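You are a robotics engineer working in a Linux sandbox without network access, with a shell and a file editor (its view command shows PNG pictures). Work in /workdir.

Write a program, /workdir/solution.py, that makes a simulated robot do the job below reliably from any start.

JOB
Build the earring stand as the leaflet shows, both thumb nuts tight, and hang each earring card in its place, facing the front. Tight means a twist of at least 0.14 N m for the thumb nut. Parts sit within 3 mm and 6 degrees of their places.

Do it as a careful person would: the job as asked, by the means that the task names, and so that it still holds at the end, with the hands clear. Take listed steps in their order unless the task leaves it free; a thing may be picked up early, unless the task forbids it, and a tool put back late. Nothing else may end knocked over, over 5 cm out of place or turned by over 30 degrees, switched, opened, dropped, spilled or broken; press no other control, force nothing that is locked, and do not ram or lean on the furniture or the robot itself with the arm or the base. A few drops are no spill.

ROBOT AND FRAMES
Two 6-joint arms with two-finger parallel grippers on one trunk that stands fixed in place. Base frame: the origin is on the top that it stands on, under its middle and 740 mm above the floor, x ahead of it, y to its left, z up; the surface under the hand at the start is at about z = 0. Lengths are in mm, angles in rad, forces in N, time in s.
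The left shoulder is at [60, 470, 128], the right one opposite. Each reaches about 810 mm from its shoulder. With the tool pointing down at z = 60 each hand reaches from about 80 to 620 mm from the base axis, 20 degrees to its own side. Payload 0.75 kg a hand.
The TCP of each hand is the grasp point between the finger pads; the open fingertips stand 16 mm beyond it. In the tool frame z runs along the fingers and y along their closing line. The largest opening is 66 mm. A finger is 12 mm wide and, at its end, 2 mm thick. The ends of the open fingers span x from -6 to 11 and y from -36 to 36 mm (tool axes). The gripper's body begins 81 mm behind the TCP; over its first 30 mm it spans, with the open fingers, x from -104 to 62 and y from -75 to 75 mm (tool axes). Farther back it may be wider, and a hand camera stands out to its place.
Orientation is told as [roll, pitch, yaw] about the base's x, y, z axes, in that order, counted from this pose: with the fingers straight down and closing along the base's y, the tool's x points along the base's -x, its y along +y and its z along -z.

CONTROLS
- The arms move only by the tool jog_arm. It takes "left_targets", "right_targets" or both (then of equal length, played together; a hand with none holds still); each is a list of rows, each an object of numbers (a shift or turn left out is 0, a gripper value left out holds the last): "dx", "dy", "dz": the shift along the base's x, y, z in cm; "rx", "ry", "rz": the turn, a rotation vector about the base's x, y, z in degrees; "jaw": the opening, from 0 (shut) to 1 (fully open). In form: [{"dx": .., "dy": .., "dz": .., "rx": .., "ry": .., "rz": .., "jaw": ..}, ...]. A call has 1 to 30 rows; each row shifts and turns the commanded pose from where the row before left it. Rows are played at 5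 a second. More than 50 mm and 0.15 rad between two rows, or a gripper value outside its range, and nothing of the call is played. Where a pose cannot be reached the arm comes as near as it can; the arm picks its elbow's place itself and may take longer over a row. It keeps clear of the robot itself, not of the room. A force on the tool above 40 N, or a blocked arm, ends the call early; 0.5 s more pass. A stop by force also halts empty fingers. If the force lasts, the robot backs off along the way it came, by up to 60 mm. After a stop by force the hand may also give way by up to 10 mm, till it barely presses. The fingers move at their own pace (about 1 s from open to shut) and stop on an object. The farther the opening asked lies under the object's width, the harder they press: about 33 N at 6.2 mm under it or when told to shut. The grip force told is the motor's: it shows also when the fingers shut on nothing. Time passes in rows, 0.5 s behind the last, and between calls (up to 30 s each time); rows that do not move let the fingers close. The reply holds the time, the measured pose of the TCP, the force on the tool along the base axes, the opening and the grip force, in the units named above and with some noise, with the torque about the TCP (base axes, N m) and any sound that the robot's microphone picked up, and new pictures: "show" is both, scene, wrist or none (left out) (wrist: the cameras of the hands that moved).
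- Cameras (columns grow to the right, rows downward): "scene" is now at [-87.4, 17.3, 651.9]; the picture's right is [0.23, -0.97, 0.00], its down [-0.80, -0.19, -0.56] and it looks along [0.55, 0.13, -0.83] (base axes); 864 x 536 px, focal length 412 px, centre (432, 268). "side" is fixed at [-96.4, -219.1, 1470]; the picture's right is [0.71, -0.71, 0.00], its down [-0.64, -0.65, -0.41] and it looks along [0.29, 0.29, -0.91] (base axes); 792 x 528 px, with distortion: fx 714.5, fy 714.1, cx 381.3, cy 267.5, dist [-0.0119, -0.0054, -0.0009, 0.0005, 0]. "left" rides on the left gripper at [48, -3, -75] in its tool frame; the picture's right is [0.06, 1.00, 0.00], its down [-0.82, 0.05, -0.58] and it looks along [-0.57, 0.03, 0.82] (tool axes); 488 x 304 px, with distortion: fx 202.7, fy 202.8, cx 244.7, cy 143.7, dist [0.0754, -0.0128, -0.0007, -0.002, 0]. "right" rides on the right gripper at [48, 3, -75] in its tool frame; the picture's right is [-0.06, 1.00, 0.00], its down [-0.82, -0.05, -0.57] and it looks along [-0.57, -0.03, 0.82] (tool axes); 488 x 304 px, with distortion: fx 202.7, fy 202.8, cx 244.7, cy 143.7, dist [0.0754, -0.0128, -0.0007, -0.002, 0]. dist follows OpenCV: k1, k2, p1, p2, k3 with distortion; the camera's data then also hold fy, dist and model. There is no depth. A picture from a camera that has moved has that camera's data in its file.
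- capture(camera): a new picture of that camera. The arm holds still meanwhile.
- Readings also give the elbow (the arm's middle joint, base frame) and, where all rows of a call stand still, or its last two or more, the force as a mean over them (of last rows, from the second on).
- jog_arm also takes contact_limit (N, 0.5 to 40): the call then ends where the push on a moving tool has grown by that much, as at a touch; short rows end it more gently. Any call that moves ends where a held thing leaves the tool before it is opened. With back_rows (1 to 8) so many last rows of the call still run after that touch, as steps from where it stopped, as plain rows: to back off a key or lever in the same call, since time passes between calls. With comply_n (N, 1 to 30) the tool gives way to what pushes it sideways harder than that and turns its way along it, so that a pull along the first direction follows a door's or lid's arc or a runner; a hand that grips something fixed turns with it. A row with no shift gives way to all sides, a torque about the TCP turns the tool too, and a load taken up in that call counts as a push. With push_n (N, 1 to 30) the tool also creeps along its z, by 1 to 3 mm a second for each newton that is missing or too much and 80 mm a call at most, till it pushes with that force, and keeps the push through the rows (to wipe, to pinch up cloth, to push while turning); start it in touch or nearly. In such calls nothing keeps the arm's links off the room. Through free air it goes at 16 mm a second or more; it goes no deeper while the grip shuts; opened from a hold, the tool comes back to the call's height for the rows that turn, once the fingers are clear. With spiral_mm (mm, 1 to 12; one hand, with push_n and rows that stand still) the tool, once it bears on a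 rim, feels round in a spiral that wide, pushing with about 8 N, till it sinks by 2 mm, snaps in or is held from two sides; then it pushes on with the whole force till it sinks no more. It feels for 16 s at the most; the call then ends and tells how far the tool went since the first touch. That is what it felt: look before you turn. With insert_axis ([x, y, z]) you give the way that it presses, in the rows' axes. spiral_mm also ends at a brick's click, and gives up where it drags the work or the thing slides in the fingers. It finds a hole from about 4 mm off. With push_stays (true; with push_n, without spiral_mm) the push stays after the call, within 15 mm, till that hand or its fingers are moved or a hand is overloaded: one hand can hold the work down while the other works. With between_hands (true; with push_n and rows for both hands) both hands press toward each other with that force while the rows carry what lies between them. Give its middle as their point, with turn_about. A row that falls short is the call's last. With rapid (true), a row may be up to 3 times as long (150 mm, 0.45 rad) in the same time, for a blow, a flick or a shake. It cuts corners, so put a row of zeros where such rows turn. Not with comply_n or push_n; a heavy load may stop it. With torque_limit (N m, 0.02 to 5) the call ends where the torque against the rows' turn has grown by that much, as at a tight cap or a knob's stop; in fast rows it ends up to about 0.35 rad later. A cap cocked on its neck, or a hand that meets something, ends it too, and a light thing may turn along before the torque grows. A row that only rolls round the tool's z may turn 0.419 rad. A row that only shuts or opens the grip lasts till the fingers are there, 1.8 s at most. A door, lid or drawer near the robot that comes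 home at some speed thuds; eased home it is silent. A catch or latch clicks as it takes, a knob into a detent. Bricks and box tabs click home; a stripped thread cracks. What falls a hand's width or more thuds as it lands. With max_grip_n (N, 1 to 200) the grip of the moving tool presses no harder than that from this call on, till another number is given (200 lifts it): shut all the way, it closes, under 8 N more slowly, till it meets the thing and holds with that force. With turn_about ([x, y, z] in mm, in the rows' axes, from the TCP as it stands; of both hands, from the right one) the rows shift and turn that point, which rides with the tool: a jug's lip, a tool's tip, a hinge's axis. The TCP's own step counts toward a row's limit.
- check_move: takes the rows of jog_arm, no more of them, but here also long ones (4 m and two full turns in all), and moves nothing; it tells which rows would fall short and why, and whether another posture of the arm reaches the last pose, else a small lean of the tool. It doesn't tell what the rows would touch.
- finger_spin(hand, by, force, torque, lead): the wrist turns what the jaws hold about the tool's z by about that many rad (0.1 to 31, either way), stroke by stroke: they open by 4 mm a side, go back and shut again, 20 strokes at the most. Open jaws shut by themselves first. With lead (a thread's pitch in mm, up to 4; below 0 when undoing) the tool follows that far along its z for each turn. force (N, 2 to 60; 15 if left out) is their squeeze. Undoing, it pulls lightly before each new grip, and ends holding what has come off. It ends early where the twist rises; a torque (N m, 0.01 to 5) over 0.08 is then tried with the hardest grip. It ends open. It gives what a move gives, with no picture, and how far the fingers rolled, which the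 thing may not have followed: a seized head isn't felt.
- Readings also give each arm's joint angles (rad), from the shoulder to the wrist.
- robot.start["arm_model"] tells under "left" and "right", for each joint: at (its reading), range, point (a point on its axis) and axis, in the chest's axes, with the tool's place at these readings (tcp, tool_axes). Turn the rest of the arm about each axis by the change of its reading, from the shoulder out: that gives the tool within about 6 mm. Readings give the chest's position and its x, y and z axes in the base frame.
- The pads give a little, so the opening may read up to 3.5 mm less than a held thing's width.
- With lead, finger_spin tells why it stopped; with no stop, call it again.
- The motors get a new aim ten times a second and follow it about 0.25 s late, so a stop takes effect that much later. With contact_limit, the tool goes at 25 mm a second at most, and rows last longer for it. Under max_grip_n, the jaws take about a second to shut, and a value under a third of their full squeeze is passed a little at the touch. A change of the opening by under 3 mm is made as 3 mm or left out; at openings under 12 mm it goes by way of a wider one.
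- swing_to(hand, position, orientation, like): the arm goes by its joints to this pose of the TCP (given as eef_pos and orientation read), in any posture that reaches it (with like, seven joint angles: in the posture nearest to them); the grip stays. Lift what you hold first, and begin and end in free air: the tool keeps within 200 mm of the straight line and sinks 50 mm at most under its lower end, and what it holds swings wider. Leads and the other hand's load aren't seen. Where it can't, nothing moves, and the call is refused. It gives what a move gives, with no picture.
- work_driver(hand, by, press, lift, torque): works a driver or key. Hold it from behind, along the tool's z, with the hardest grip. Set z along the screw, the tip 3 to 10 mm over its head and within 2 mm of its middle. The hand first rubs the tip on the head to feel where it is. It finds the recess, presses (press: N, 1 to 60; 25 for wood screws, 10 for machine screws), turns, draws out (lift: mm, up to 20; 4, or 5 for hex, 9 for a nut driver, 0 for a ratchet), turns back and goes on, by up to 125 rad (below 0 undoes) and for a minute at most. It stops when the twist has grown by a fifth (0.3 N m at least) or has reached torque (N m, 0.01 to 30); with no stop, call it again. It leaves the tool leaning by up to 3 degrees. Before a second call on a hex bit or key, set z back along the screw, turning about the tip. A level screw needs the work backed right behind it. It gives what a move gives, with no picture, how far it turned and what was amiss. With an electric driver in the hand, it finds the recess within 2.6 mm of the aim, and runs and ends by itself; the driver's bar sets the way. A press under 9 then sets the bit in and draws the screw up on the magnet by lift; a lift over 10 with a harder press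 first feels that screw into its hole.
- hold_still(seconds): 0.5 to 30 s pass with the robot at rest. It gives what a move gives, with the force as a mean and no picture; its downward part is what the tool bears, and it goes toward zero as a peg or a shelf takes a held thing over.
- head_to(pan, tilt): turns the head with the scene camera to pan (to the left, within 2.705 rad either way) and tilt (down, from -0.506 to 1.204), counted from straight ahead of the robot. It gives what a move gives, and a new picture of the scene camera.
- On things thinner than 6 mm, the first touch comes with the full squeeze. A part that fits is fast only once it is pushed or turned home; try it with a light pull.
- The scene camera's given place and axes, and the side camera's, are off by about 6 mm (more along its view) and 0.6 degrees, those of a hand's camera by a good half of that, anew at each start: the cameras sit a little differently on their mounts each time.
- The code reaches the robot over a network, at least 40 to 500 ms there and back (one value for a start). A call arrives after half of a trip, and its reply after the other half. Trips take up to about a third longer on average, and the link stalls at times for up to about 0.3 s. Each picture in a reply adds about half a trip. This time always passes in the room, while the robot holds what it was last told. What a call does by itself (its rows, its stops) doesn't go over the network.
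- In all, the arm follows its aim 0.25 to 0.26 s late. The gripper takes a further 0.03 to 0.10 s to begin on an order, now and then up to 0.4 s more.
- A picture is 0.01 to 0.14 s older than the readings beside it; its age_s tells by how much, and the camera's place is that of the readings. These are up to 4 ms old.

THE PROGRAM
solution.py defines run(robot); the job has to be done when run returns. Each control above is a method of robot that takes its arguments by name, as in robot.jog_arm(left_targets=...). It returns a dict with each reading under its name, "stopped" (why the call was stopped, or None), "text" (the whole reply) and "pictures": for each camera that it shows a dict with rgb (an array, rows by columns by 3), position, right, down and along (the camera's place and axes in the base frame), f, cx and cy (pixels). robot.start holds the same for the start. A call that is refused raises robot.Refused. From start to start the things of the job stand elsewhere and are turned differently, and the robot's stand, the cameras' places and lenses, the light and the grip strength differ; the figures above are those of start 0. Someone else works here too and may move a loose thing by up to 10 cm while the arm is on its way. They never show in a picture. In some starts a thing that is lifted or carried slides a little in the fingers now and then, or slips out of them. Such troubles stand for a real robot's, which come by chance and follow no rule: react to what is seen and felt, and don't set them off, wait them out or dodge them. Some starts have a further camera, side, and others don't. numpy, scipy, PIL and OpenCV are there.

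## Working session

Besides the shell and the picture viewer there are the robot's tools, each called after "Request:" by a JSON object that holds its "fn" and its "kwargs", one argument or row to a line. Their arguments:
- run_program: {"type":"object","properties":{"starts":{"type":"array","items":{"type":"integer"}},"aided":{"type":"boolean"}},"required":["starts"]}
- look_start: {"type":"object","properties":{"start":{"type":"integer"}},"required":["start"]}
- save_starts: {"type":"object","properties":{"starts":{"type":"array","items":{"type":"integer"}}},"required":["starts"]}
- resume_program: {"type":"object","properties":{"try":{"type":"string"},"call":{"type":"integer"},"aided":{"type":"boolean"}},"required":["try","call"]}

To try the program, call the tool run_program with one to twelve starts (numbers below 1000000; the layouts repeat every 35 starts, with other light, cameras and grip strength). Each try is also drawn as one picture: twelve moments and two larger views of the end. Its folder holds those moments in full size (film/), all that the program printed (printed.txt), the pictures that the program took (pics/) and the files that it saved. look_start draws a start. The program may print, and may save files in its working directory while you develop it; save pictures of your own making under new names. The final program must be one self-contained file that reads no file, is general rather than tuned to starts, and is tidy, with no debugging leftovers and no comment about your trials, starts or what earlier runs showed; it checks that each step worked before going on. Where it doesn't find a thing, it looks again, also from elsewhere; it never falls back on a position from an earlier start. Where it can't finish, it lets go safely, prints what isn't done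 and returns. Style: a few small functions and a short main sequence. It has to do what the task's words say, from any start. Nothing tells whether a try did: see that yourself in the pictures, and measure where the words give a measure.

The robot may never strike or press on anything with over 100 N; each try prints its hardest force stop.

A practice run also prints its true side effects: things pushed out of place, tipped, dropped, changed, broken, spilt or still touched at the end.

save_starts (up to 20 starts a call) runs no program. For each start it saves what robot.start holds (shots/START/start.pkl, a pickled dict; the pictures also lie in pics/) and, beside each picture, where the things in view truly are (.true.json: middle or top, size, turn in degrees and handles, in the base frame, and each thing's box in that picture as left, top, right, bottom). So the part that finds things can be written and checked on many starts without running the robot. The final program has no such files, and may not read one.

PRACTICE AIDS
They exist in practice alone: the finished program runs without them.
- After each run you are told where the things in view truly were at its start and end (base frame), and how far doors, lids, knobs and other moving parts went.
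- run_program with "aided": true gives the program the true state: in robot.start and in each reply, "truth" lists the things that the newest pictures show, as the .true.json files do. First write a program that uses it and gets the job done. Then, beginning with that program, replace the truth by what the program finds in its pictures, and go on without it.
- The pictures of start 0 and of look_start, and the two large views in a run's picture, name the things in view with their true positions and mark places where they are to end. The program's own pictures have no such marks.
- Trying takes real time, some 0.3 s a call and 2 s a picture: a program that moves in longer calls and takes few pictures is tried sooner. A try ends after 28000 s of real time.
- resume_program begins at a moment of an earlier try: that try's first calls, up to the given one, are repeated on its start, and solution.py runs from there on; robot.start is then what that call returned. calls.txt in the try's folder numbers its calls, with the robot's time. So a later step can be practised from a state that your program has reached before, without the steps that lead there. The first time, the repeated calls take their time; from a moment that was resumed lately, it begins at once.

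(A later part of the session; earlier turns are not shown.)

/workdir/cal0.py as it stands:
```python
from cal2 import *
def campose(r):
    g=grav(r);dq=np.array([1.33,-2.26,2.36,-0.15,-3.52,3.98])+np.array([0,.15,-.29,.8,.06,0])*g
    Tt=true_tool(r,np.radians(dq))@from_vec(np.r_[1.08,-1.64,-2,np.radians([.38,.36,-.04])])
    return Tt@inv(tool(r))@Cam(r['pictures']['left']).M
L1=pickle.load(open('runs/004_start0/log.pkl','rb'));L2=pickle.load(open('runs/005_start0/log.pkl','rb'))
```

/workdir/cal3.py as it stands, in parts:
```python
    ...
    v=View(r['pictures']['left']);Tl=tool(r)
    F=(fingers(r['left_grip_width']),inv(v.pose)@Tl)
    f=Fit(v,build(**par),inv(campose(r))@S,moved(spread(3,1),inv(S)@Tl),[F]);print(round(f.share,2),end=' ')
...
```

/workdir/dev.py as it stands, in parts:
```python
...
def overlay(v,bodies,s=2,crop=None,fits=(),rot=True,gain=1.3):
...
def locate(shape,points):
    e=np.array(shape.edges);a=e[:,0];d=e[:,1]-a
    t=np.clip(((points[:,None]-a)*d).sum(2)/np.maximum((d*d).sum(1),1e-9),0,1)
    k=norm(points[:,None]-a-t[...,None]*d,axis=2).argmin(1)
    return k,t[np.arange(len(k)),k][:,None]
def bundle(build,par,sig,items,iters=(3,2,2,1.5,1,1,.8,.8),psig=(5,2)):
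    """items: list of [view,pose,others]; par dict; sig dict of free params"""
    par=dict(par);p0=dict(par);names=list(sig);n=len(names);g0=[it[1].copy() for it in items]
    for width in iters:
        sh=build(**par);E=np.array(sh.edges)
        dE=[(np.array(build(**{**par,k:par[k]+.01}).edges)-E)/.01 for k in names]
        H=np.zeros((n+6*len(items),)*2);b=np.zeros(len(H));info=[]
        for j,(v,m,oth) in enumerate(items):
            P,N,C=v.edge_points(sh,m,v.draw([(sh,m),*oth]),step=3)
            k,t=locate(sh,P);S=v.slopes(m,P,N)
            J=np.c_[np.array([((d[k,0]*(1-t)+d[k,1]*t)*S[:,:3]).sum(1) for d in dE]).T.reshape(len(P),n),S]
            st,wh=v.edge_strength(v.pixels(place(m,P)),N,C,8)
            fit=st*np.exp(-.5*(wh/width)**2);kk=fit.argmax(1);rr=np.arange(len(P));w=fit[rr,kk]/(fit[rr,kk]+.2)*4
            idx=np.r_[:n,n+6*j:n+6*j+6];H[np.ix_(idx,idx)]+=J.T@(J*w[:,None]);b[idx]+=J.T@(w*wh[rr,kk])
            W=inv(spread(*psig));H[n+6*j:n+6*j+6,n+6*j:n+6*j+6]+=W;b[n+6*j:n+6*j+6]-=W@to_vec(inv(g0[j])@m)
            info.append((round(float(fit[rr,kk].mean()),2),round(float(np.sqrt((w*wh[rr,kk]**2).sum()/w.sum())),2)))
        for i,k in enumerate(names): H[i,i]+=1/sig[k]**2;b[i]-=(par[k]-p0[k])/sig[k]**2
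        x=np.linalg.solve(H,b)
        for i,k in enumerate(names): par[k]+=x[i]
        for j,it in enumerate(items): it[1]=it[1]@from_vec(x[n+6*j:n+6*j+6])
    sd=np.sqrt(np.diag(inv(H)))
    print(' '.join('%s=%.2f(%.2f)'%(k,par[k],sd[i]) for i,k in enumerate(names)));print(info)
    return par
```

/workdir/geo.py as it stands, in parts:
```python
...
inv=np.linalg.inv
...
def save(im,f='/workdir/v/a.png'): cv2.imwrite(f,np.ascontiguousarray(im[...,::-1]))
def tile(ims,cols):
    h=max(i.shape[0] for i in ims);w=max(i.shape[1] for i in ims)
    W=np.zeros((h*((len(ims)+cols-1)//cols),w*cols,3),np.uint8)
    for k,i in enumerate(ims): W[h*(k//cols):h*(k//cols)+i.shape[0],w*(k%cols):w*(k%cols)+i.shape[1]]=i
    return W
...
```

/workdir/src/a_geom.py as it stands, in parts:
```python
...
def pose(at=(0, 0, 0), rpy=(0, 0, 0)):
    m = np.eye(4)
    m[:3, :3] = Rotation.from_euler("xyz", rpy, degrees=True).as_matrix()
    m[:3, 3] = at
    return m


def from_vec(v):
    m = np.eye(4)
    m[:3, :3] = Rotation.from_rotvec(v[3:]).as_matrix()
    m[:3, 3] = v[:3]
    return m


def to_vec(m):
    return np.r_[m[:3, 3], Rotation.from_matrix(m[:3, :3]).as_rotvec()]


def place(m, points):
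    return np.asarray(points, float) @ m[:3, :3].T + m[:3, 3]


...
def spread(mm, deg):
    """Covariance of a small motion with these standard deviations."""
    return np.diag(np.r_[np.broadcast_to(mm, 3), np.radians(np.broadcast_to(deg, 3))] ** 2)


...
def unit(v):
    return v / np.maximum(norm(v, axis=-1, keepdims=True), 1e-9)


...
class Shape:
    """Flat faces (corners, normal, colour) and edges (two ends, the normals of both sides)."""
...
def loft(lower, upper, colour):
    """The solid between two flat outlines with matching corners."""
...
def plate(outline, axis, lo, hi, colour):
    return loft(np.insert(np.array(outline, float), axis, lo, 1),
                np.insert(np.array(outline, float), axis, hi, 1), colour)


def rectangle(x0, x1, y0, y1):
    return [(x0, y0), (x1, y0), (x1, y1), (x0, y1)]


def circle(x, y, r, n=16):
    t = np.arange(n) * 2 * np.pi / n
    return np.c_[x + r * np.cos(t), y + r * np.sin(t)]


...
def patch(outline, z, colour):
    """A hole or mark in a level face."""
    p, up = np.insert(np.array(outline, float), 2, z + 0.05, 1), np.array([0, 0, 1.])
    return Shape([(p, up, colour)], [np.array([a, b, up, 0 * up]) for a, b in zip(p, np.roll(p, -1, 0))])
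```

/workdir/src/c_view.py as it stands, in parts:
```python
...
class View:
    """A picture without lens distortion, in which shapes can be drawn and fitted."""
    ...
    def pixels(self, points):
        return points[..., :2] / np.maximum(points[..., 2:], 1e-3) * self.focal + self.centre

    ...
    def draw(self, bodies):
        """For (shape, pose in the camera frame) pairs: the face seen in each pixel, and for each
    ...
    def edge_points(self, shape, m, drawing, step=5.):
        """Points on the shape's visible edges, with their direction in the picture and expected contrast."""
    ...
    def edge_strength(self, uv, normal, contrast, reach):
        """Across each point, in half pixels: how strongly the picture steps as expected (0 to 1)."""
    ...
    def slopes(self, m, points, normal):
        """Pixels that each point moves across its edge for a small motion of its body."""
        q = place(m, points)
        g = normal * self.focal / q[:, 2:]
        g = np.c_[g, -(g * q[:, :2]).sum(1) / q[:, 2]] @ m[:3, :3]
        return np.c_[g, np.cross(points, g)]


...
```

View /workdir/v/b.png

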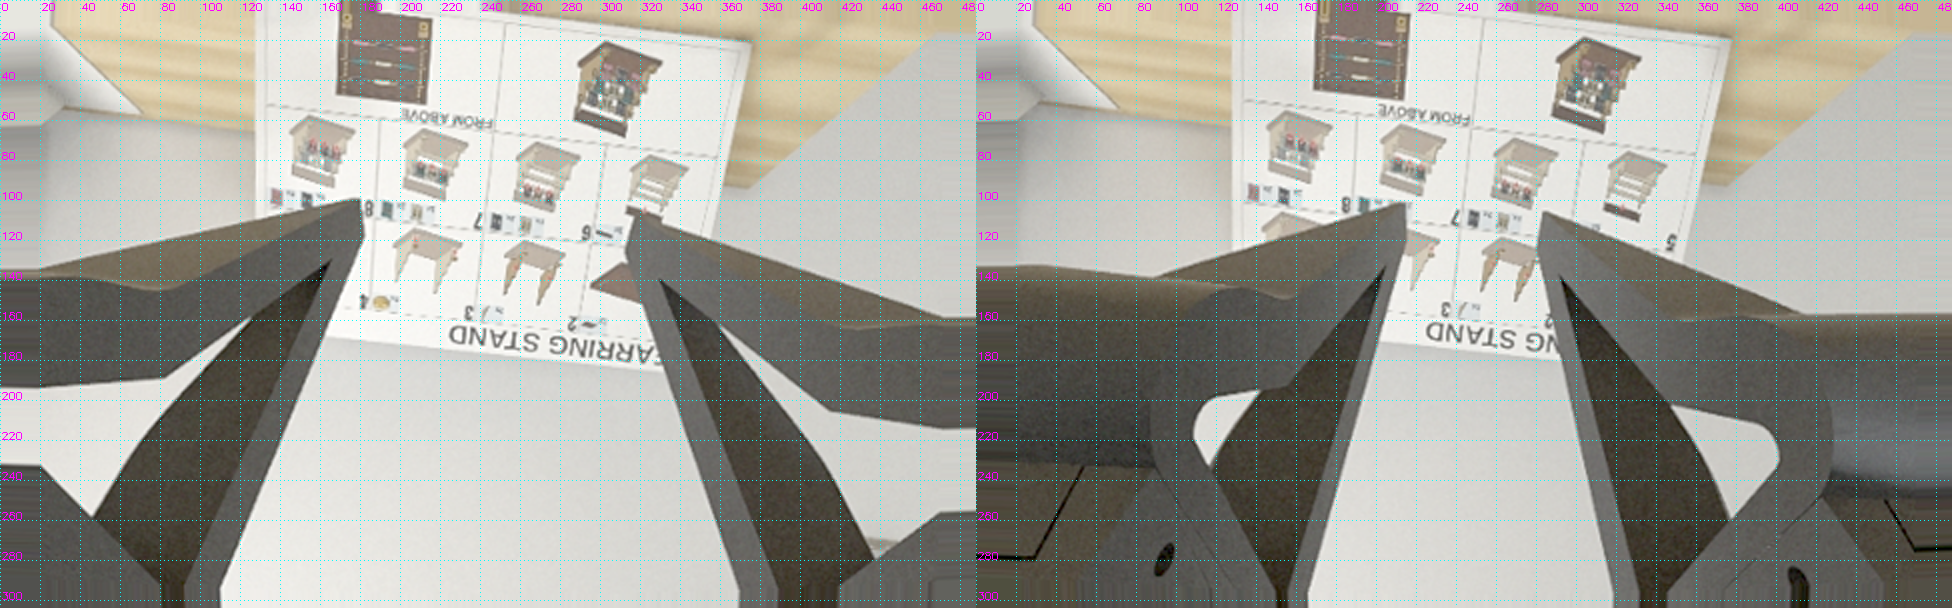

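```bash
cd /workdir; cat > cal4.py <<'E'
from cal0 import *
DARK=(40,40,40)
def fing(w,a0=-4,a1=6,y0=0,t=1.5,zt=16,b0=-23,b1=24,g=1.3,Y=15,zb=-40):
    s=Shape()
    for k in (-1,1):
        r=lambda x0,x1,y0,y1,z:[(x,k*(y+w/2),z) for x,y in rectangle(x0,x1,y0,y1)]
        s+=loft(r(a0,a1,y0,t,zt),r(b0,b1,g,Y,zb),DARK)
    s.edges=[e for e in s.edges if max(e[0,2],e[1,2])>0 and not(e[0,0]>15 and abs(e[0,1])<w/2+5 or e[1,0]>15 and abs(e[1,1])<w/2+5)]
    return s
par=dict(a0=-4,a1=6,y0=0,t=1.5,zt=16,b0=-23,b1=24,g=1.3,Y=15);sig=dict(a0=2,a1=2,y0=.5,t=.5,zt=.7,b0=3,b1=3,g=1,Y=2);p0=dict(par);names=list(sig);n=len(names)
M0=from_vec(np.r_[1.08,-1.64,-2,np.radians([.38,.36,-.04])])@pose((48,-3,-73.5),(0,0,0))@from_vec(np.r_[0,0,0,np.radians([-28.06,-26.44,83.61])])
m=g0=inv(M0)
V=[(View(L2[i]['pictures']['left']),L2[i]['left_grip_width']) for i in (1,2,3,4,5)]
for width in (6,5,4,3,2,2,1.5,1,1,1,.7,.7):
    H=np.zeros((n+6,)*2);b=np.zeros(n+6);info=[]
    for v,w in V:
        sh=fing(w,**par);E=np.array(sh.edges);dE=[(np.array(fing(w,**{**par,k:par[k]+.01}).edges)-E)/.01 for k in names]
        P,N,C=v.edge_points(sh,m,v.draw([(sh,m)]),step=3);k=(norm(C,axis=1)>1)&(P[:,2]>-22);P,N,C=P[k],N[k],C[k]
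        k,t=locate(sh,P);S=v.slopes(m,P,N)
        J_=np.c_[np.array([((d[k,0]*(1-t)+d[k,1]*t)*S[:,:3]).sum(1) for d in dE]).T,S]
        st_,wh=v.edge_strength(v.pixels(place(m,P)),N,C,15)
        fit=st_*np.exp(-.5*(wh/width)**2);kk=fit.argmax(1);rr=np.arange(len(P));ww=fit[rr,kk]/(fit[rr,kk]+.2)*4
        H+=J_.T@(J_*ww[:,None]);b+=J_.T@(ww*wh[rr,kk]);info.append((len(P),round(float(fit[rr,kk].mean()),2),round(float(np.sqrt((ww*wh[rr,kk]**2).sum()/ww.sum())),2)))
    W=inv(spread((.4,2,1),(1,.3,1)));H[n:,n:]+=W;b[n:]-=W@to_vec(inv(g0)@m)
    for i,k in enumerate(names): H[i,i]+=1/sig[k]**2;b[i]-=(par[k]-p0[k])/sig[k]**2
    x=np.linalg.solve(H,b)
    for i,k in enumerate(names): par[k]+=x[i]
    m=m@from_vec(x[n:])
sd=np.sqrt(np.diag(inv(H)))
print(' '.join('%s=%.2f(%.2f)'%(k,par[k],sd[i]) for i,k in enumerate(names)));print(info);print(lgd(M0),lgd(inv(m)),sd[n:])
# knuckle points by symmetry
def tri(obs):
    from scipy.optimize import least_squares
    f=lambda p:np.concatenate([V[0][0].pixels(place(m,(p[0],k*(p[1]+w/2),p[2])))-uv for w,k,uv in obs])
    s=least_squares(f,[10,5,-30]);print(s.x,abs(s.fun).max().round(1))
tri([(65.9,-1,(165.5,129.5)),(65.9,1,(330,139)),(33.1,-1,(204.5,132)),(33.1,1,(292.5,137))])
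tri([(65.9,-1,(82,189)),(65.9,1,(416,206)),(33.1,-1,(156,193)),(33.1,1,(348,203))])
tri([(65.9,-1,(110,293)),(65.9,1,(370,293))])
tri([(33.1,-1,(88,215)),(33.1,1,(425,230))])
tri([(33.1,-1,(109,217)),(33.1,1,(402,230))])
tri([(33.1,-1,(89,139)),(33.1,1,(415,157)),(65.9,-1,(30,135)),(65.9,1,(470,158))])
save(tile([overlay(v,[(fing(w,**par),m)],gain=2) for v,w in (V[0],V[4])],2),'v/b.png')
E
python3 cal4.py
```

```text
a0=-0.89(0.41) a1=9.14(0.40) y0=0.07(0.05) t=1.32(0.20) zt=15.28(0.57) b0=-20.23(0.60) b1=20.38(0.48) g=5.50(0.13) Y=26.01(0.53)
[(137, 0.94, 0.16), (131, 0.96, 0.2), (120, 0.95, 0.21), (111, 0.97, 0.15), (109, 0.96, 0.2)]
[ 48.62  -4.18 -75.82 -27.49 -26.41  83.53] [ 48.37  -4.2  -75.78 -27.64 -26.25  83.32] [0.38 0.02 0.58 0.   0.01 0.  ]
[ 3.02  1.98 -3.16] 0.7
[ 11.9    5.49 -44.64] 0.7
[-26.88   8.19 -49.99] 4.2
[ 21.25   9.1  -57.33] 0.2
[ 18.88   7.57 -55.91] 0.2
[ 16.64  26.92 -31.42] 6.5
```

```bash
cd /workdir; df -h /workdir | tail -1; du -sh runs/*
cat > src/b_parts.py <<'E'
# ---------------------------------------------------------------- the parts (mm)
# Stand frame: x to the right and y to the back as seen from the front, z up from the table.

NEAR = 12
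TABLE, WALNUT, BIRCH, STEEL = (200, 170, 110), (100, 72, 62), (200, 165, 105), (150, 150, 150)
HOLE, RUBBER, MASK, BRASS = (30, 22, 18), (35, 35, 35), (4, 4, 4), (200, 160, 50)
TOP, SIDE_X, STUD_Y, STUD_TOP, FOOT = 19, 85, -72, 35, 8
NOTCHES = [(-24, 62), (14, 90), (52, 118), (78, 146)]  # (y, height) on a side: three rails, the sign


def notch(at, level, half, depth, chamfer):
    c = np.sign(depth) * chamfer
    return [(at - half - chamfer, level), (at - half, level + c), (at - half, level + depth),
            (at + half, level + depth), (at + half, level + c), (at + half + chamfer, level)]


def base_shape():
    shape = box(-104, 104, -90, 90, 0, TOP, WALNUT)
    for x in (-SIDE_X, SIDE_X):
        shape += patch(rectangle(x - 3.45, x + 3.45, 23.5, 64.5), TOP, HOLE)
        shape += plate(circle(x, STUD_Y, 2.55), 2, TOP, STUD_TOP, STEEL)
    return shape


def side_shape():
    outline = [(-56, 0)]
    for y, z in NOTCHES:
        outline += [(y - 12 if z < 140 else 68, z), *notch(y, z, 1.87, -8, 0.8), (min(y + 12, 87), z)]
    outline += [(87, 0), (64, 0), (64, -10), (24, -10), (24, 0)]
    return (plate(outline, 0, -3, 3, BIRCH) + box(-11, 11, -83, -50, 0, FOOT, BIRCH)
            + patch(circle(0, STUD_Y, 3), FOOT, HOLE))


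def bar_shape(height, colour):
    outline = [(-98, 0), *notch(-SIDE_X, 0, 3.5, 6, 2.3), *notch(SIDE_X, 0, 3.5, 6, 2.3), (98, 0)]
    return plate(outline + [(98, height), (-98, height)], 1, -1.5, 1.5, colour)


def rack_shape():
    shape = box(-56, 128, -108, 92, 0, 16, BIRCH)
    for y in (-66, 50):
        for x0, x1 in ((26, 34), (38, 60), (64, 86), (90, 112), (116, 124)):
            shape += box(x0, x1, y - 4, y + 4, 16, 29.5, BIRCH)
    return shape


def fingers(width, colour=MASK):
    """Both fingers in the tool frame: all of them as a mask, or their tapered ends to be fitted."""
    rings = [(-0.9, 9.1, 0.07, 1.3, 15.3), (-17.4, 18.7, 4.7, 22.4, -32), (-26, 27, 7, 28, -56), (-22, 22, 5, 28, -80)]
    shape = Shape()
    for sign in (-1, 1):
        ends = [[(x, sign * (y + width / 2), r[4]) for x, y in rectangle(*r[:4])] for r in rings]
        for lower, upper in zip(ends, ends[1:] if colour == MASK else ends[1:2]):
            shape += loft(lower, upper, colour)
    shape.edges = [e for e in shape.edges if e[:2, 2].max() > 0
                   and not any(p[0] > 15 and abs(p[1]) < width / 2 + 10 for p in e[:2])]
    return shape


BASE, SIDE, RACK = base_shape(), side_shape(), rack_shape()
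RAIL, SIGN = bar_shape(20, BIRCH), bar_shape(46, WALNUT)


E
cat > src/d_arm.py <<'E'
# ---------------------------------------------------------------- the arm

DOWN = np.diag([-1., 1, -1, 1])
CAMERA = pose((48, -3, -75)) @ from_vec(np.r_[0, 0, 0, np.radians([-28.06, -26.44, 83.61])])
JOINTS = [0, 1, 3, 4, 5, 6]


class Arm:
    """Moves an arm along paths of joint angles, leading each joint by the lag that its friction causes."""

    def __init__(self, robot, hand):
        self.robot, self.hand = robot, hand
        model = robot.start["arm_model"][hand]
        chest = np.array(robot.start["chest position"])
        self.zero, self.range = np.array(model["at"])[JOINTS], np.array(model["range"])[JOINTS]
        self.axes, self.points = unit(np.array(model["axis"])[JOINTS]), np.array(model["point"])[JOINTS] + chest
        self.home = pose(model["tcp"] + chest)
        self.home[:3, :3] = Rotation.from_matrix(np.array(model["tool_axes"]).T).as_matrix()
        self.band, self.lead = np.radians([0.28, 0.45, 0.42, 0.12, 0.1, 0.3]), np.zeros(6)
        self.read(robot.start)

    def chain(self, q):
        """The tool's pose at these joint angles, and how it shifts and turns with each of them."""
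        r, t, axes, points = np.eye(3), np.zeros(3), [], []
        for a, p, turn in zip(self.axes, self.points, Rotation.from_rotvec(self.axes * (q - self.zero)[:, None]).as_matrix()):
            axes.append(r @ a)
            points.append(r @ p + t)
            r, t = r @ turn, t + r @ (p - turn @ p)
        m = np.eye(4)
        m[:3, :3], m[:3, 3] = r @ self.home[:3, :3], r @ self.home[:3, 3] + t
        return m, np.c_[np.cross(axes, m[:3, 3] - np.array(points)), axes].T

    def solve(self, target, q):
        for _ in range(40):
            m, jacobian = self.chain(q)
            step = np.linalg.solve(jacobian, difference(target, m))
            q = q + step * min(1, 0.4 / max(abs(step).max(), 1e-9))
            if abs(step).max() < 1e-3:
                return q
        raise Trouble("a pose is out of the arm's reach")

    def read(self, reply):
        self.reply = reply
        tool = pose(reply[self.hand + "_eef_pos"], np.degrees(reply[self.hand + "_orientation"])) @ DOWN
        self.q = self.solve(tool, np.array(reply[self.hand + "_joint angles"])[JOINTS])
        self.width = reply[self.hand + "_grip_width"]

    def line(self, start, target, speed):
        """Joint angles, row by row, that take the tool straight to the target, easing in and out."""
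        here = self.chain(start)[0]
        end = self.solve(target, np.r_[start[:5], start[5] + turn_about_z(inv(here) @ target)])
        end[5] = (end[5] + np.pi) % (2 * np.pi) - np.pi
        length = max(norm(target[:3, 3] - here[:3, 3]) / speed, abs(end - start).max() / 0.1)
        count = int(np.ceil(length + min(length, 2)))
        pace = np.minimum(np.minimum(np.arange(count) + 1, count - np.arange(count)), 3)
        path = []
        for s in np.cumsum(pace) / pace.sum():
            q = start + s * (end - start)
            m = self.chain(q)[0]
            m[:3, 3] = here[:3, 3] + s * (target[:3, 3] - here[:3, 3])
            path.append(self.solve(m, q))
        return path

    def follow(self, path, jaw=None, pressing=False, **options):
        """Plays a path. When pressing, the aim stays beyond where the tool was stopped."""
        rows, last, lead = [], self.q, self.lead
        aim, first = self.chain(last + lead)[0], lead
        for q in path:
            moving = abs(q - last) > 2e-4
            lead, last = np.where(moving, np.sign(q - last) * self.band, lead), np.where(moving, q, last)
            step = difference(self.chain(last + lead)[0], aim)
            aim = self.chain(last + lead)[0]
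            parts = int(max(norm(step[:3]) / 48, norm(step[3:]) / 0.145)) + 1
            values = np.r_[step[:3] / 10, np.degrees(step[3:])] / parts
            rows += [dict(zip(("dx", "dy", "dz", "rx", "ry", "rz"), values.tolist())) for _ in range(parts)]
        rows += [{}]
        if jaw is not None:
            rows[0]["jaw"] = float(np.clip(jaw / 66, 0, 1))
        for k in range(0, len(rows), 30):
            self.read(self.robot.jog_arm(**{self.hand + "_targets": rows[k:k + 30]}, **options))
            if self.reply["stopped"]:
                self.lead = np.zeros(6)
                return
        self.lead = lead + last - self.q
        if not pressing:
            self.lead = np.clip(self.lead, -self.band, self.band)

    def grip(self, width, **options):
        self.read(self.robot.jog_arm(**{self.hand + "_targets": [{"jaw": float(np.clip(width / 66, 0, 1))}, {}]}, **options))


def difference(a, b):
    """The shift and the turn, along the base's axes, that take pose b to pose a."""
    return np.r_[a[:3, 3] - b[:3, 3], Rotation.from_matrix(a[:3, :3] @ b[:3, :3].T).as_rotvec()]


def turn_about_z(m):
    return np.arctan2(m[1, 0], m[0, 0])


class Trouble(Exception):
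    """A step did not work."""


E
cat > src/e_world.py <<'E'
# ---------------------------------------------------------------- where things are

class World:
    """A Kalman filter over the errors of the arm's readings, the hand camera's mount and the places of
    the three things that lie flat on the table. Every fit in a hand picture refines all of them."""

    OFFSET, FLEX, PLAY, MOUNT = slice(0, 6), slice(6, 8), slice(8, 14), slice(14, 20)
    FLAT = {"stand": slice(20, 23), "rack": slice(23, 26), "tray": slice(26, 29)}
    PLAY_SIZE = np.radians([0.15, 0.15, 0.2, 0.6, 0.35, 0.15])

    def __init__(self, arm):
        self.arm, self.x, self.seen_at = arm, np.zeros(29), arm.q
        self.cov = np.diag(np.r_[np.radians([1.5, 1.5, 2, 2, 3, 3, 1, 1]), self.PLAY_SIZE,
                                 [3] * 3, np.radians([0.5] * 3), [1] * 9] ** 2)

    def put(self, name, m, mm, deg):
        s = self.FLAT[name]
        self.x[s] = m[0, 3], m[1, 3], turn_about_z(m)
        self.cov[s], self.cov[:, s] = 0, 0
        self.loosen(name, mm, deg)

    def loosen(self, name, mm, deg):
        self.cov[self.FLAT[name], self.FLAT[name]] += np.diag([mm, mm, np.radians(deg)]) ** 2

    def error(self, q, x):
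        flex = np.r_[0, x[self.FLEX] * (np.sin(q[1]), np.sin(q[1] + q[2]) - 1), 0, 0, 0]
        return x[self.OFFSET] + x[self.PLAY] + flex

    def where(self, name="tool", x=None):
        x = self.x if x is None else x
        if name in self.FLAT:
            v = x[self.FLAT[name]]
            return from_vec([v[0], v[1], 0, 0, 0, v[2]])
        tool = self.arm.chain(self.arm.q + self.error(self.arm.q, x))[0]
        return tool if name == "tool" else tool @ from_vec(x[self.MOUNT]) @ CAMERA

    def seen(self, name, x=None):
        return inv(self.where("camera", x)) @ self.where(name, x)

    def as_read(self, tool):
        """What the readings say when the tool truly is at this pose."""
        here = self.arm.chain(self.arm.q)[0]
        q = self.arm.solve(tool, np.r_[self.arm.q[:5], self.arm.q[5] + turn_about_z(inv(here) @ tool)])
        return self.arm.chain(q - self.error(q - self.error(q, self.x), self.x))[0]

    def forget_play(self):
        keep = np.ones(len(self.x))
        keep[self.PLAY] = 0.97 * np.exp(-abs(self.arm.q - self.seen_at).max() / 0.4)
        self.x, self.cov, self.seen_at = self.x * keep, self.cov * np.outer(keep, keep), self.arm.q
        self.cov[self.PLAY, self.PLAY] += np.diag((1 - keep[self.PLAY] ** 2) * self.PLAY_SIZE ** 2)

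    def doubt(self, name):
        guess = self.seen(name)
        h = np.array([to_vec(inv(guess) @ self.seen(name, self.x + d)) for d in np.eye(len(self.x)) * 1e-5]).T * 1e5
        return guess, h, h @ self.cov @ h.T + spread(0.1, 0.04)

    def observe(self, view, name, shape, others, least=0.5):
        guess, h, cov = self.doubt(name)
        fit = Fit(view, shape, guess, cov, others)
        if fit.share >= least:
            gain = self.cov @ h.T @ inv(cov)
            self.x = self.x + gain @ to_vec(inv(guess) @ fit.pose)
            self.cov = self.cov - gain @ (cov - fit.cov) @ gain.T
        return fit


E
cat > devrun.py <<'E'
import pickle,sys,os,traceback
class Rec:
    "records every reply (without pixels) for offline replay"
    def __init__(s,rb):
        s.rb=rb;s.Refused=rb.Refused;s.start=rb.start;s.f=open('rec.pkl','wb');s.n=0;s.put('start',{},rb.start)
    def put(s,name,kw,r):
        import cv2
        r=dict(r);r['pictures']={c:{**p,'rgb':cv2.imencode('.png',p['rgb'])[1]} for c,p in r.get('pictures',{}).items()}
        pickle.dump((name,kw,r),s.f);s.f.flush()
    def __getattr__(s,name):
        def call(**kw):
            r=getattr(s.rb,name)(**kw);s.n+=1;s.put(name,kw,r);return r
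        return call
def load(d):
    import cv2
    out=[];f=open(d+'/rec.pkl','rb')
    while True:
        try: n,kw,r=pickle.load(f)
        except EOFError: return out
        for p in r['pictures'].values(): p['rgb']=cv2.imdecode(p['rgb'],1)
        r['call']=n;r['kw']=kw;out.append(r)
E
cat > solution.py <<'E'
import sys; sys.path.insert(0,'/workdir')
from dev import *
from devrun import Rec
from exlib import aim
def run(robot):
    robot=Rec(robot)
    T0=robot.start['truth']
    arm=Arm(robot,'left');W=World(arm);ra=Arm(robot,'right')
    P=lambda t:pose(t['centre'][:2]+[0],(0,0,t['yaw']))
    W.put('stand',P(T0[0]),1,.4);W.put('rack',P(T0[2]),1,.4)
    RK=RACK+SIGN.at(pose((36,-8,22),(0,0,90)))
    for x in (62,88,114): RK+=RAIL.at(pose((x,-8,22),(0,0,90)))
    for x in (-40,0): RK+=SIDE.at(pose((x,-2,16)))
    def go(t,speed=35,**k):
        arm.follow(arm.line(arm.q,W.as_read(t),speed),**k)
        e=difference(t,W.where());print(robot.n,'go',t[:3,3],'err',e[:3],np.degrees(e[3:]),arm.reply['left_force'],arm.width,arm.reply['stopped'] or '')
    def look(*names):
        v=View(robot.capture(camera='left')['pictures']['left']);W.forget_play()
        for n in names:
            v.pose=W.where('camera');F=[(fingers(arm.width),W.seen('tool'))];a=W.where()
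            if n=='tool': f=W.observe(v,n,fingers(arm.width,RUBBER),[])
            else: f=W.observe(v,n,{'stand':BASE,'rack':RK}[n],F)
            print(robot.n,'   ',n,f.count,round(f.share,2),difference(W.where(),a)[:3],np.degrees(W.x[:14]),W.x[14:17])
    def show(t,d,az,el):
        ra.follow(ra.line(ra.q,aim(t,d,az,el,18),35),show='wrist')
    S=W.where('stand')
    go(aim(S[:3,3],260,0,75,15));look('tool','stand')
    go(aim(S[:3,3],230,60,70,15),jaw=35);look('tool','stand')
    go(aim(S[:3,3],240,-80,70,15),jaw=66);look('stand')
    R=W.where('rack')
    go(aim(place(R,(30,-20,40)),280,0,80,15));look('rack')
    G=pose((0,-42,35),(-8,0,0))@pose(rpy=(0,0,90))@DOWN@pose((-4,0,-15))
    up=lambda m,h:pose((0,0,h))@m
    sp=lambda:W.where('rack')@pose((0,-2,16))
    go(up(sp()@G,70),jaw=22);look('rack')
    go(up(sp()@G,25),20);look('rack')
    for i in range(3): go(up(sp()@G,25))
    go(sp()@G,8);look('rack');go(sp()@G);go(sp()@G)
    arm.grip(0);print(arm.width,arm.reply['left_finger_force']);look('rack')
    go(up(sp()@G,25),6);look();go(up(sp()@G,190),25);look()
    go(pose((300,180,260),(0,0,0))@DOWN);look();go(pose((300,180,260),(0,0,0))@DOWN);look()
    ra.follow(ra.line(ra.q,pose((330,-300,300))@DOWN,35))
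    show((365,180,230),230,90,5);show((380,180,210),140,90,5);show((300,180,215),170,90,-20);look()
    ra.follow(ra.line(ra.q,pose((330,-300,300))@DOWN,35))
    sp=lambda:W.where('stand')@pose((-85,0,TOP))
    go(up(sp()@G,100));look('stand');go(up(sp()@G,30),20);look('stand')
    for i in range(3): go(up(sp()@G,22))
    look('stand')
E
```

```text
/dev/vda        252G  1.7G   80G   2% /
1.8M	runs/003_start13
26M	runs/004_start0
30M	runs/005_start0
```

Request:
{"fn": "run_program", "kwargs": {
  "starts": [0],
  "aided": true
}}

```text
start 0: the program ran to its end; ended at 72 s after 44 calls; force stops 0; side effects: es side1 is still touched; picture: runs/006_start0/film.png
truly, at the start (base frame, mm): earring stand base middle [346.0, 212.0, 18.0], turned -90.0 degrees; stepped side middle [361.0, 518.0, 84.0], turned -87.0 degrees; stepped side middle [363.0, 478.0, 84.0], turned -87.0 degrees; card rail middle [360.0, 364.0, 32.0], turned 3.0 degrees; card rail middle [359.0, 390.0, 32.0], turned 3.0 degrees; card rail middle [358.0, 416.0, 32.0], turned 3.0 degrees; stall sign middle [357.0, 441.0, 45.0], turned 3.0 degrees; earring card middle [436.0, 3.0, 31.0], turned -93.0 degrees; earring card middle [383.0, 62.0, 31.0], turned -93.0 degrees; earring card middle [489.0, -56.0, 31.0], turned -93.0 degrees; earring card middle [378.0, -50.0, 31.0], turned -93.0 degrees; earring card middle [439.0, 59.0, 31.0], turned -93.0 degrees; earring card middle [492.0, 0.0, 31.0], turned -93.0 degrees; earring card middle [433.0, -53.0, 31.0], turned -93.0 degrees; earring card middle [380.0, 6.0, 31.0], turned -93.0 degrees; earring card middle [495.0, 56.0, 31.0], turned -93.0 degrees
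truly, at the end (base frame, mm): earring stand base middle [346.0, 212.0, 18.0], turned -90.0 degrees; stepped side middle [326.0, 516.0, 84.0], turned -87.0 degrees; stepped side middle [341.0, 296.0, 98.0], turned -91.0 degrees; card rail middle [328.0, 362.0, 32.0], turned 4.0 degrees; card rail middle [327.0, 388.0, 32.0], turned 4.0 degrees; card rail middle [326.0, 413.0, 32.0], turned 4.0 degrees; stall sign middle [324.0, 440.0, 45.0], turned 3.0 degrees; earring card middle [436.0, 3.0, 31.0], turned -93.0 degrees; earring card middle [383.0, 62.0, 31.0], turned -93.0 degrees; earring card middle [489.0, -56.0, 31.0], turned -93.0 degrees; earring card middle [378.0, -50.0, 31.0], turned -93.0 degrees; earring card middle [439.0, 59.0, 31.0], turned -93.0 degrees; earring card middle [492.0, 0.0, 31.0], turned -93.0 degrees; earring card middle [433.0, -53.0, 31.0], turned -93.0 degrees; earring card middle [380.0, 6.0, 31.0], turned -93.0 degrees; earring card middle [495.0, 56.0, 31.0], turned -93.0 degrees
 -1.65  1.6   0.31 -3.45  3.76  0.18 -0.18 -0.21  0.03  0.2  -0.35  0.12 -0.07] [ 0.89 -1.29 -0.93]
11 go [326.07 474.25  90.3 ] err [ 0.36  0.2  -1.51] [ 0.23 -0.16 -0.04] [0.3, -0.4, 1.5] 21.8 
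12     rack 631 0.78 [-0.17  0.55 -1.29] [ 0.69 -1.66  1.63  0.3  -3.51  3.71  0.16 -0.61 -0.18  0.09  0.25 -0.3  -0.16 -0.08] [ 0.89 -1.29 -0.93]
13 go [326.11 474.19  90.3 ] err [0.73 0.19 0.87] [0.27 0.1  0.05] [0.5, 0.2, 0.6] 21.8 
14 go [326.11 474.19  90.3 ] err [0.74 0.05 1.27] [-0.31 -0.01 -0.  ] [-1.9, -0.4, -0.2] 21.8 
15 go [326.11 474.19  90.3 ] err [-0.07  0.15  0.56] [-0.21 -0.01  0.09] [-2.1, 0.4, -0.2] 21.8 
16 go [326.11 474.19  65.3 ] err [-9.1  -0.59 -9.12] [-0.13  2.38  0.08] [-0.4, -0.2, 13.8] 21.8 
17     rack 650 0.71 [ 0.01  0.55 -0.37] [ 0.68 -1.62  1.6   0.3  -3.49  3.71  0.18 -0.65 -0.19  0.12  0.21 -0.28 -0.16 -0.08] [ 0.89 -1.28 -0.92]
18 go [326.08 474.13  65.3 ] err [-10.19   0.49  -8.28] [ 0.21  2.76 -0.19] [-0.8, 0.7, 26.1] 21.8 
19 go [326.08 474.13  65.3 ] err [-9.59 -0.29 -8.35] [-0.06  2.65 -0.14] [-1.6, 0.8, 36.3] 21.8 
5.1 32.9
21     rack 623 0.69 [ 0.23  0.13 -0.43] [ 0.67 -1.59  1.57  0.3  -3.48  3.72  0.17 -0.66 -0.22  0.17  0.21 -0.24 -0.24 -0.1 ] [ 0.88 -1.28 -0.91]
22 go [326.03 474.08  90.3 ] err [ 4.73 -0.26  8.99] [-0.08 -1.34  0.12] [10.2, 0.7, 9.8] 5.1 
24 go [326.03 474.08 255.3 ] err [18.63  0.54 17.91] [ 0.32 -6.82 -0.21] [-1.0, 0.4, -3.1] 5.1 
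26 go [300. 180. 260.] err [2.86 1.37 5.  ] [-0.93 -0.48 -0.07] [-1.7, 1.5, -2.5] 5.1 
28 go [300. 180. 260.] err [1.37 2.73 3.26] [-0.47 -0.12 -0.07] [-0.1, 0.0, -2.4] 5.1 
37 go [311.01 298.52 168.3 ] err [-0.46 -3.03 -2.26] [ 0.39 -0.06 -0.52] [1.7, -1.7, 0.2] 5.1 
38     stand 117 0.69 [-0.4  -0.55  0.18] [ 0.66 -1.59  1.56  0.34 -3.46  3.69  0.17 -0.67  0.03 -0.   -0.01  0.12  0.04 -0.02] [ 0.88 -1.28 -0.91]
39 go [310.96 298.51  98.3 ] err [ 0.7  -1.48 -3.11] [ 0.44  0.22 -0.15] [0.4, -0.9, 0.6] 5.1 
40     stand 88 0.71 [ 0.06 -0.38  0.36] [ 0.71 -1.59  1.55  0.3  -3.45  3.72  0.19 -0.63  0.04 -0.03 -0.05  0.09  0.03  0.03] [ 0.88 -1.29 -0.91]
41 go [311.12 298.8   90.3 ] err [ 0.76 -2.06  0.29] [ 0.05 -0.06  0.35] [1.4, 0.0, 3.7] 5.1 
42 go [311.12 298.8   90.3 ] err [ 0.76 -1.96  0.38] [ 0.05 -0.05  0.46] [-0.3, 0.8, 3.1] 5.1 
43 go [311.12 298.8   90.3 ] err [0.81 0.07 0.39] [-0.27 -0.23  0.18] [-2.0, 2.7, 2.8] 5.1 
44     stand 86 0.64 [-0.17 -0.42 -0.04] [ 0.74 -1.55  1.51  0.28 -3.4   3.75  0.27 -0.63  0.1   0.01 -0.07  0.07  0.05  0.01] [ 0.88 -1.29 -0.91]
```

```bash
cd /workdir; ls; wc -l src/*.py; cat solution.py
```

```text
__pycache__
basefits.pkl
cal0.py
cal1.py
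cal2.py
cal3.py
cal4.py
dev.py
devrun.py
exlib.py
geo.py
mont.py
pics
rackfit.pkl
runs
shots
solution.py
src
start0
v
  106 src/a_geom.py
   63 src/b_parts.py
  186 src/c_view.py
  104 src/d_arm.py
   66 src/e_world.py
  525 total
import sys; sys.path.insert(0,'/workdir')
from dev import *
from devrun import Rec
from exlib import aim
def run(robot):
    robot=Rec(robot)
    T0=robot.start['truth']
    arm=Arm(robot,'left');W=World(arm);ra=Arm(robot,'right')
    P=lambda t:pose(t['centre'][:2]+[0],(0,0,t['yaw']))
    W.put('stand',P(T0[0]),1,.4);W.put('rack',P(T0[2]),1,.4)
    RK=RACK+SIGN.at(pose((36,-8,22),(0,0,90)))
    for x in (62,88,114): RK+=RAIL.at(pose((x,-8,22),(0,0,90)))
    for x in (-40,0): RK+=SIDE.at(pose((x,-2,16)))
    def go(t,speed=35,**k):
        arm.follow(arm.line(arm.q,W.as_read(t),speed),**k)
        e=difference(t,W.where());print(robot.n,'go',t[:3,3],'err',e[:3],np.degrees(e[3:]),arm.reply['left_force'],arm.width,arm.reply['stopped'] or '')
    def look(*names):
        v=View(robot.capture(camera='left')['pictures']['left']);W.forget_play()
        for n in names:
            v.pose=W.where('camera');F=[(fingers(arm.width),W.seen('tool'))];a=W.where()
            if n=='tool': f=W.observe(v,n,fingers(arm.width,RUBBER),[])
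            else: f=W.observe(v,n,{'stand':BASE,'rack':RK}[n],F)
            print(robot.n,'   ',n,f.count,round(f.share,2),difference(W.where(),a)[:3],np.degrees(W.x[:14]),W.x[14:17])
    def show(t,d,az,el):
        ra.follow(ra.line(ra.q,aim(t,d,az,el,18),35),show='wrist')
    S=W.where('stand')
    go(aim(S[:3,3],260,0,75,15));look('tool','stand')
    go(aim(S[:3,3],230,60,70,15),jaw=35);look('tool','stand')
    go(aim(S[:3,3],240,-80,70,15),jaw=66);look('stand')
    R=W.where('rack')
    go(aim(place(R,(30,-20,40)),280,0,80,15));look('rack')
    G=pose((0,-42,35),(-8,0,0))@pose(rpy=(0,0,90))@DOWN@pose((-4,0,-15))
    up=lambda m,h:pose((0,0,h))@m
    sp=lambda:W.where('rack')@pose((0,-2,16))
    go(up(sp()@G,70),jaw=22);look('rack')
    go(up(sp()@G,25),20);look('rack')
    for i in range(3): go(up(sp()@G,25))
    go(sp()@G,8);look('rack');go(sp()@G);go(sp()@G)
    arm.grip(0);print(arm.width,arm.reply['left_finger_force']);look('rack')
    go(up(sp()@G,25),6);look();go(up(sp()@G,190),25);look()
    go(pose((300,180,260),(0,0,0))@DOWN);look();go(pose((300,180,260),(0,0,0))@DOWN);look()
    ra.follow(ra.line(ra.q,pose((330,-300,300))@DOWN,35))
    show((365,180,230),230,90,5);show((380,180,210),140,90,5);show((300,180,215),170,90,-20);look()
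    ra.follow(ra.line(ra.q,pose((330,-300,300))@DOWN,35))
    sp=lambda:W.where('stand')@pose((-85,0,TOP))
    go(up(sp()@G,100));look('stand');go(up(sp()@G,30),20);look('stand')
    for i in range(3): go(up(sp()@G,22))
    look('stand')
```

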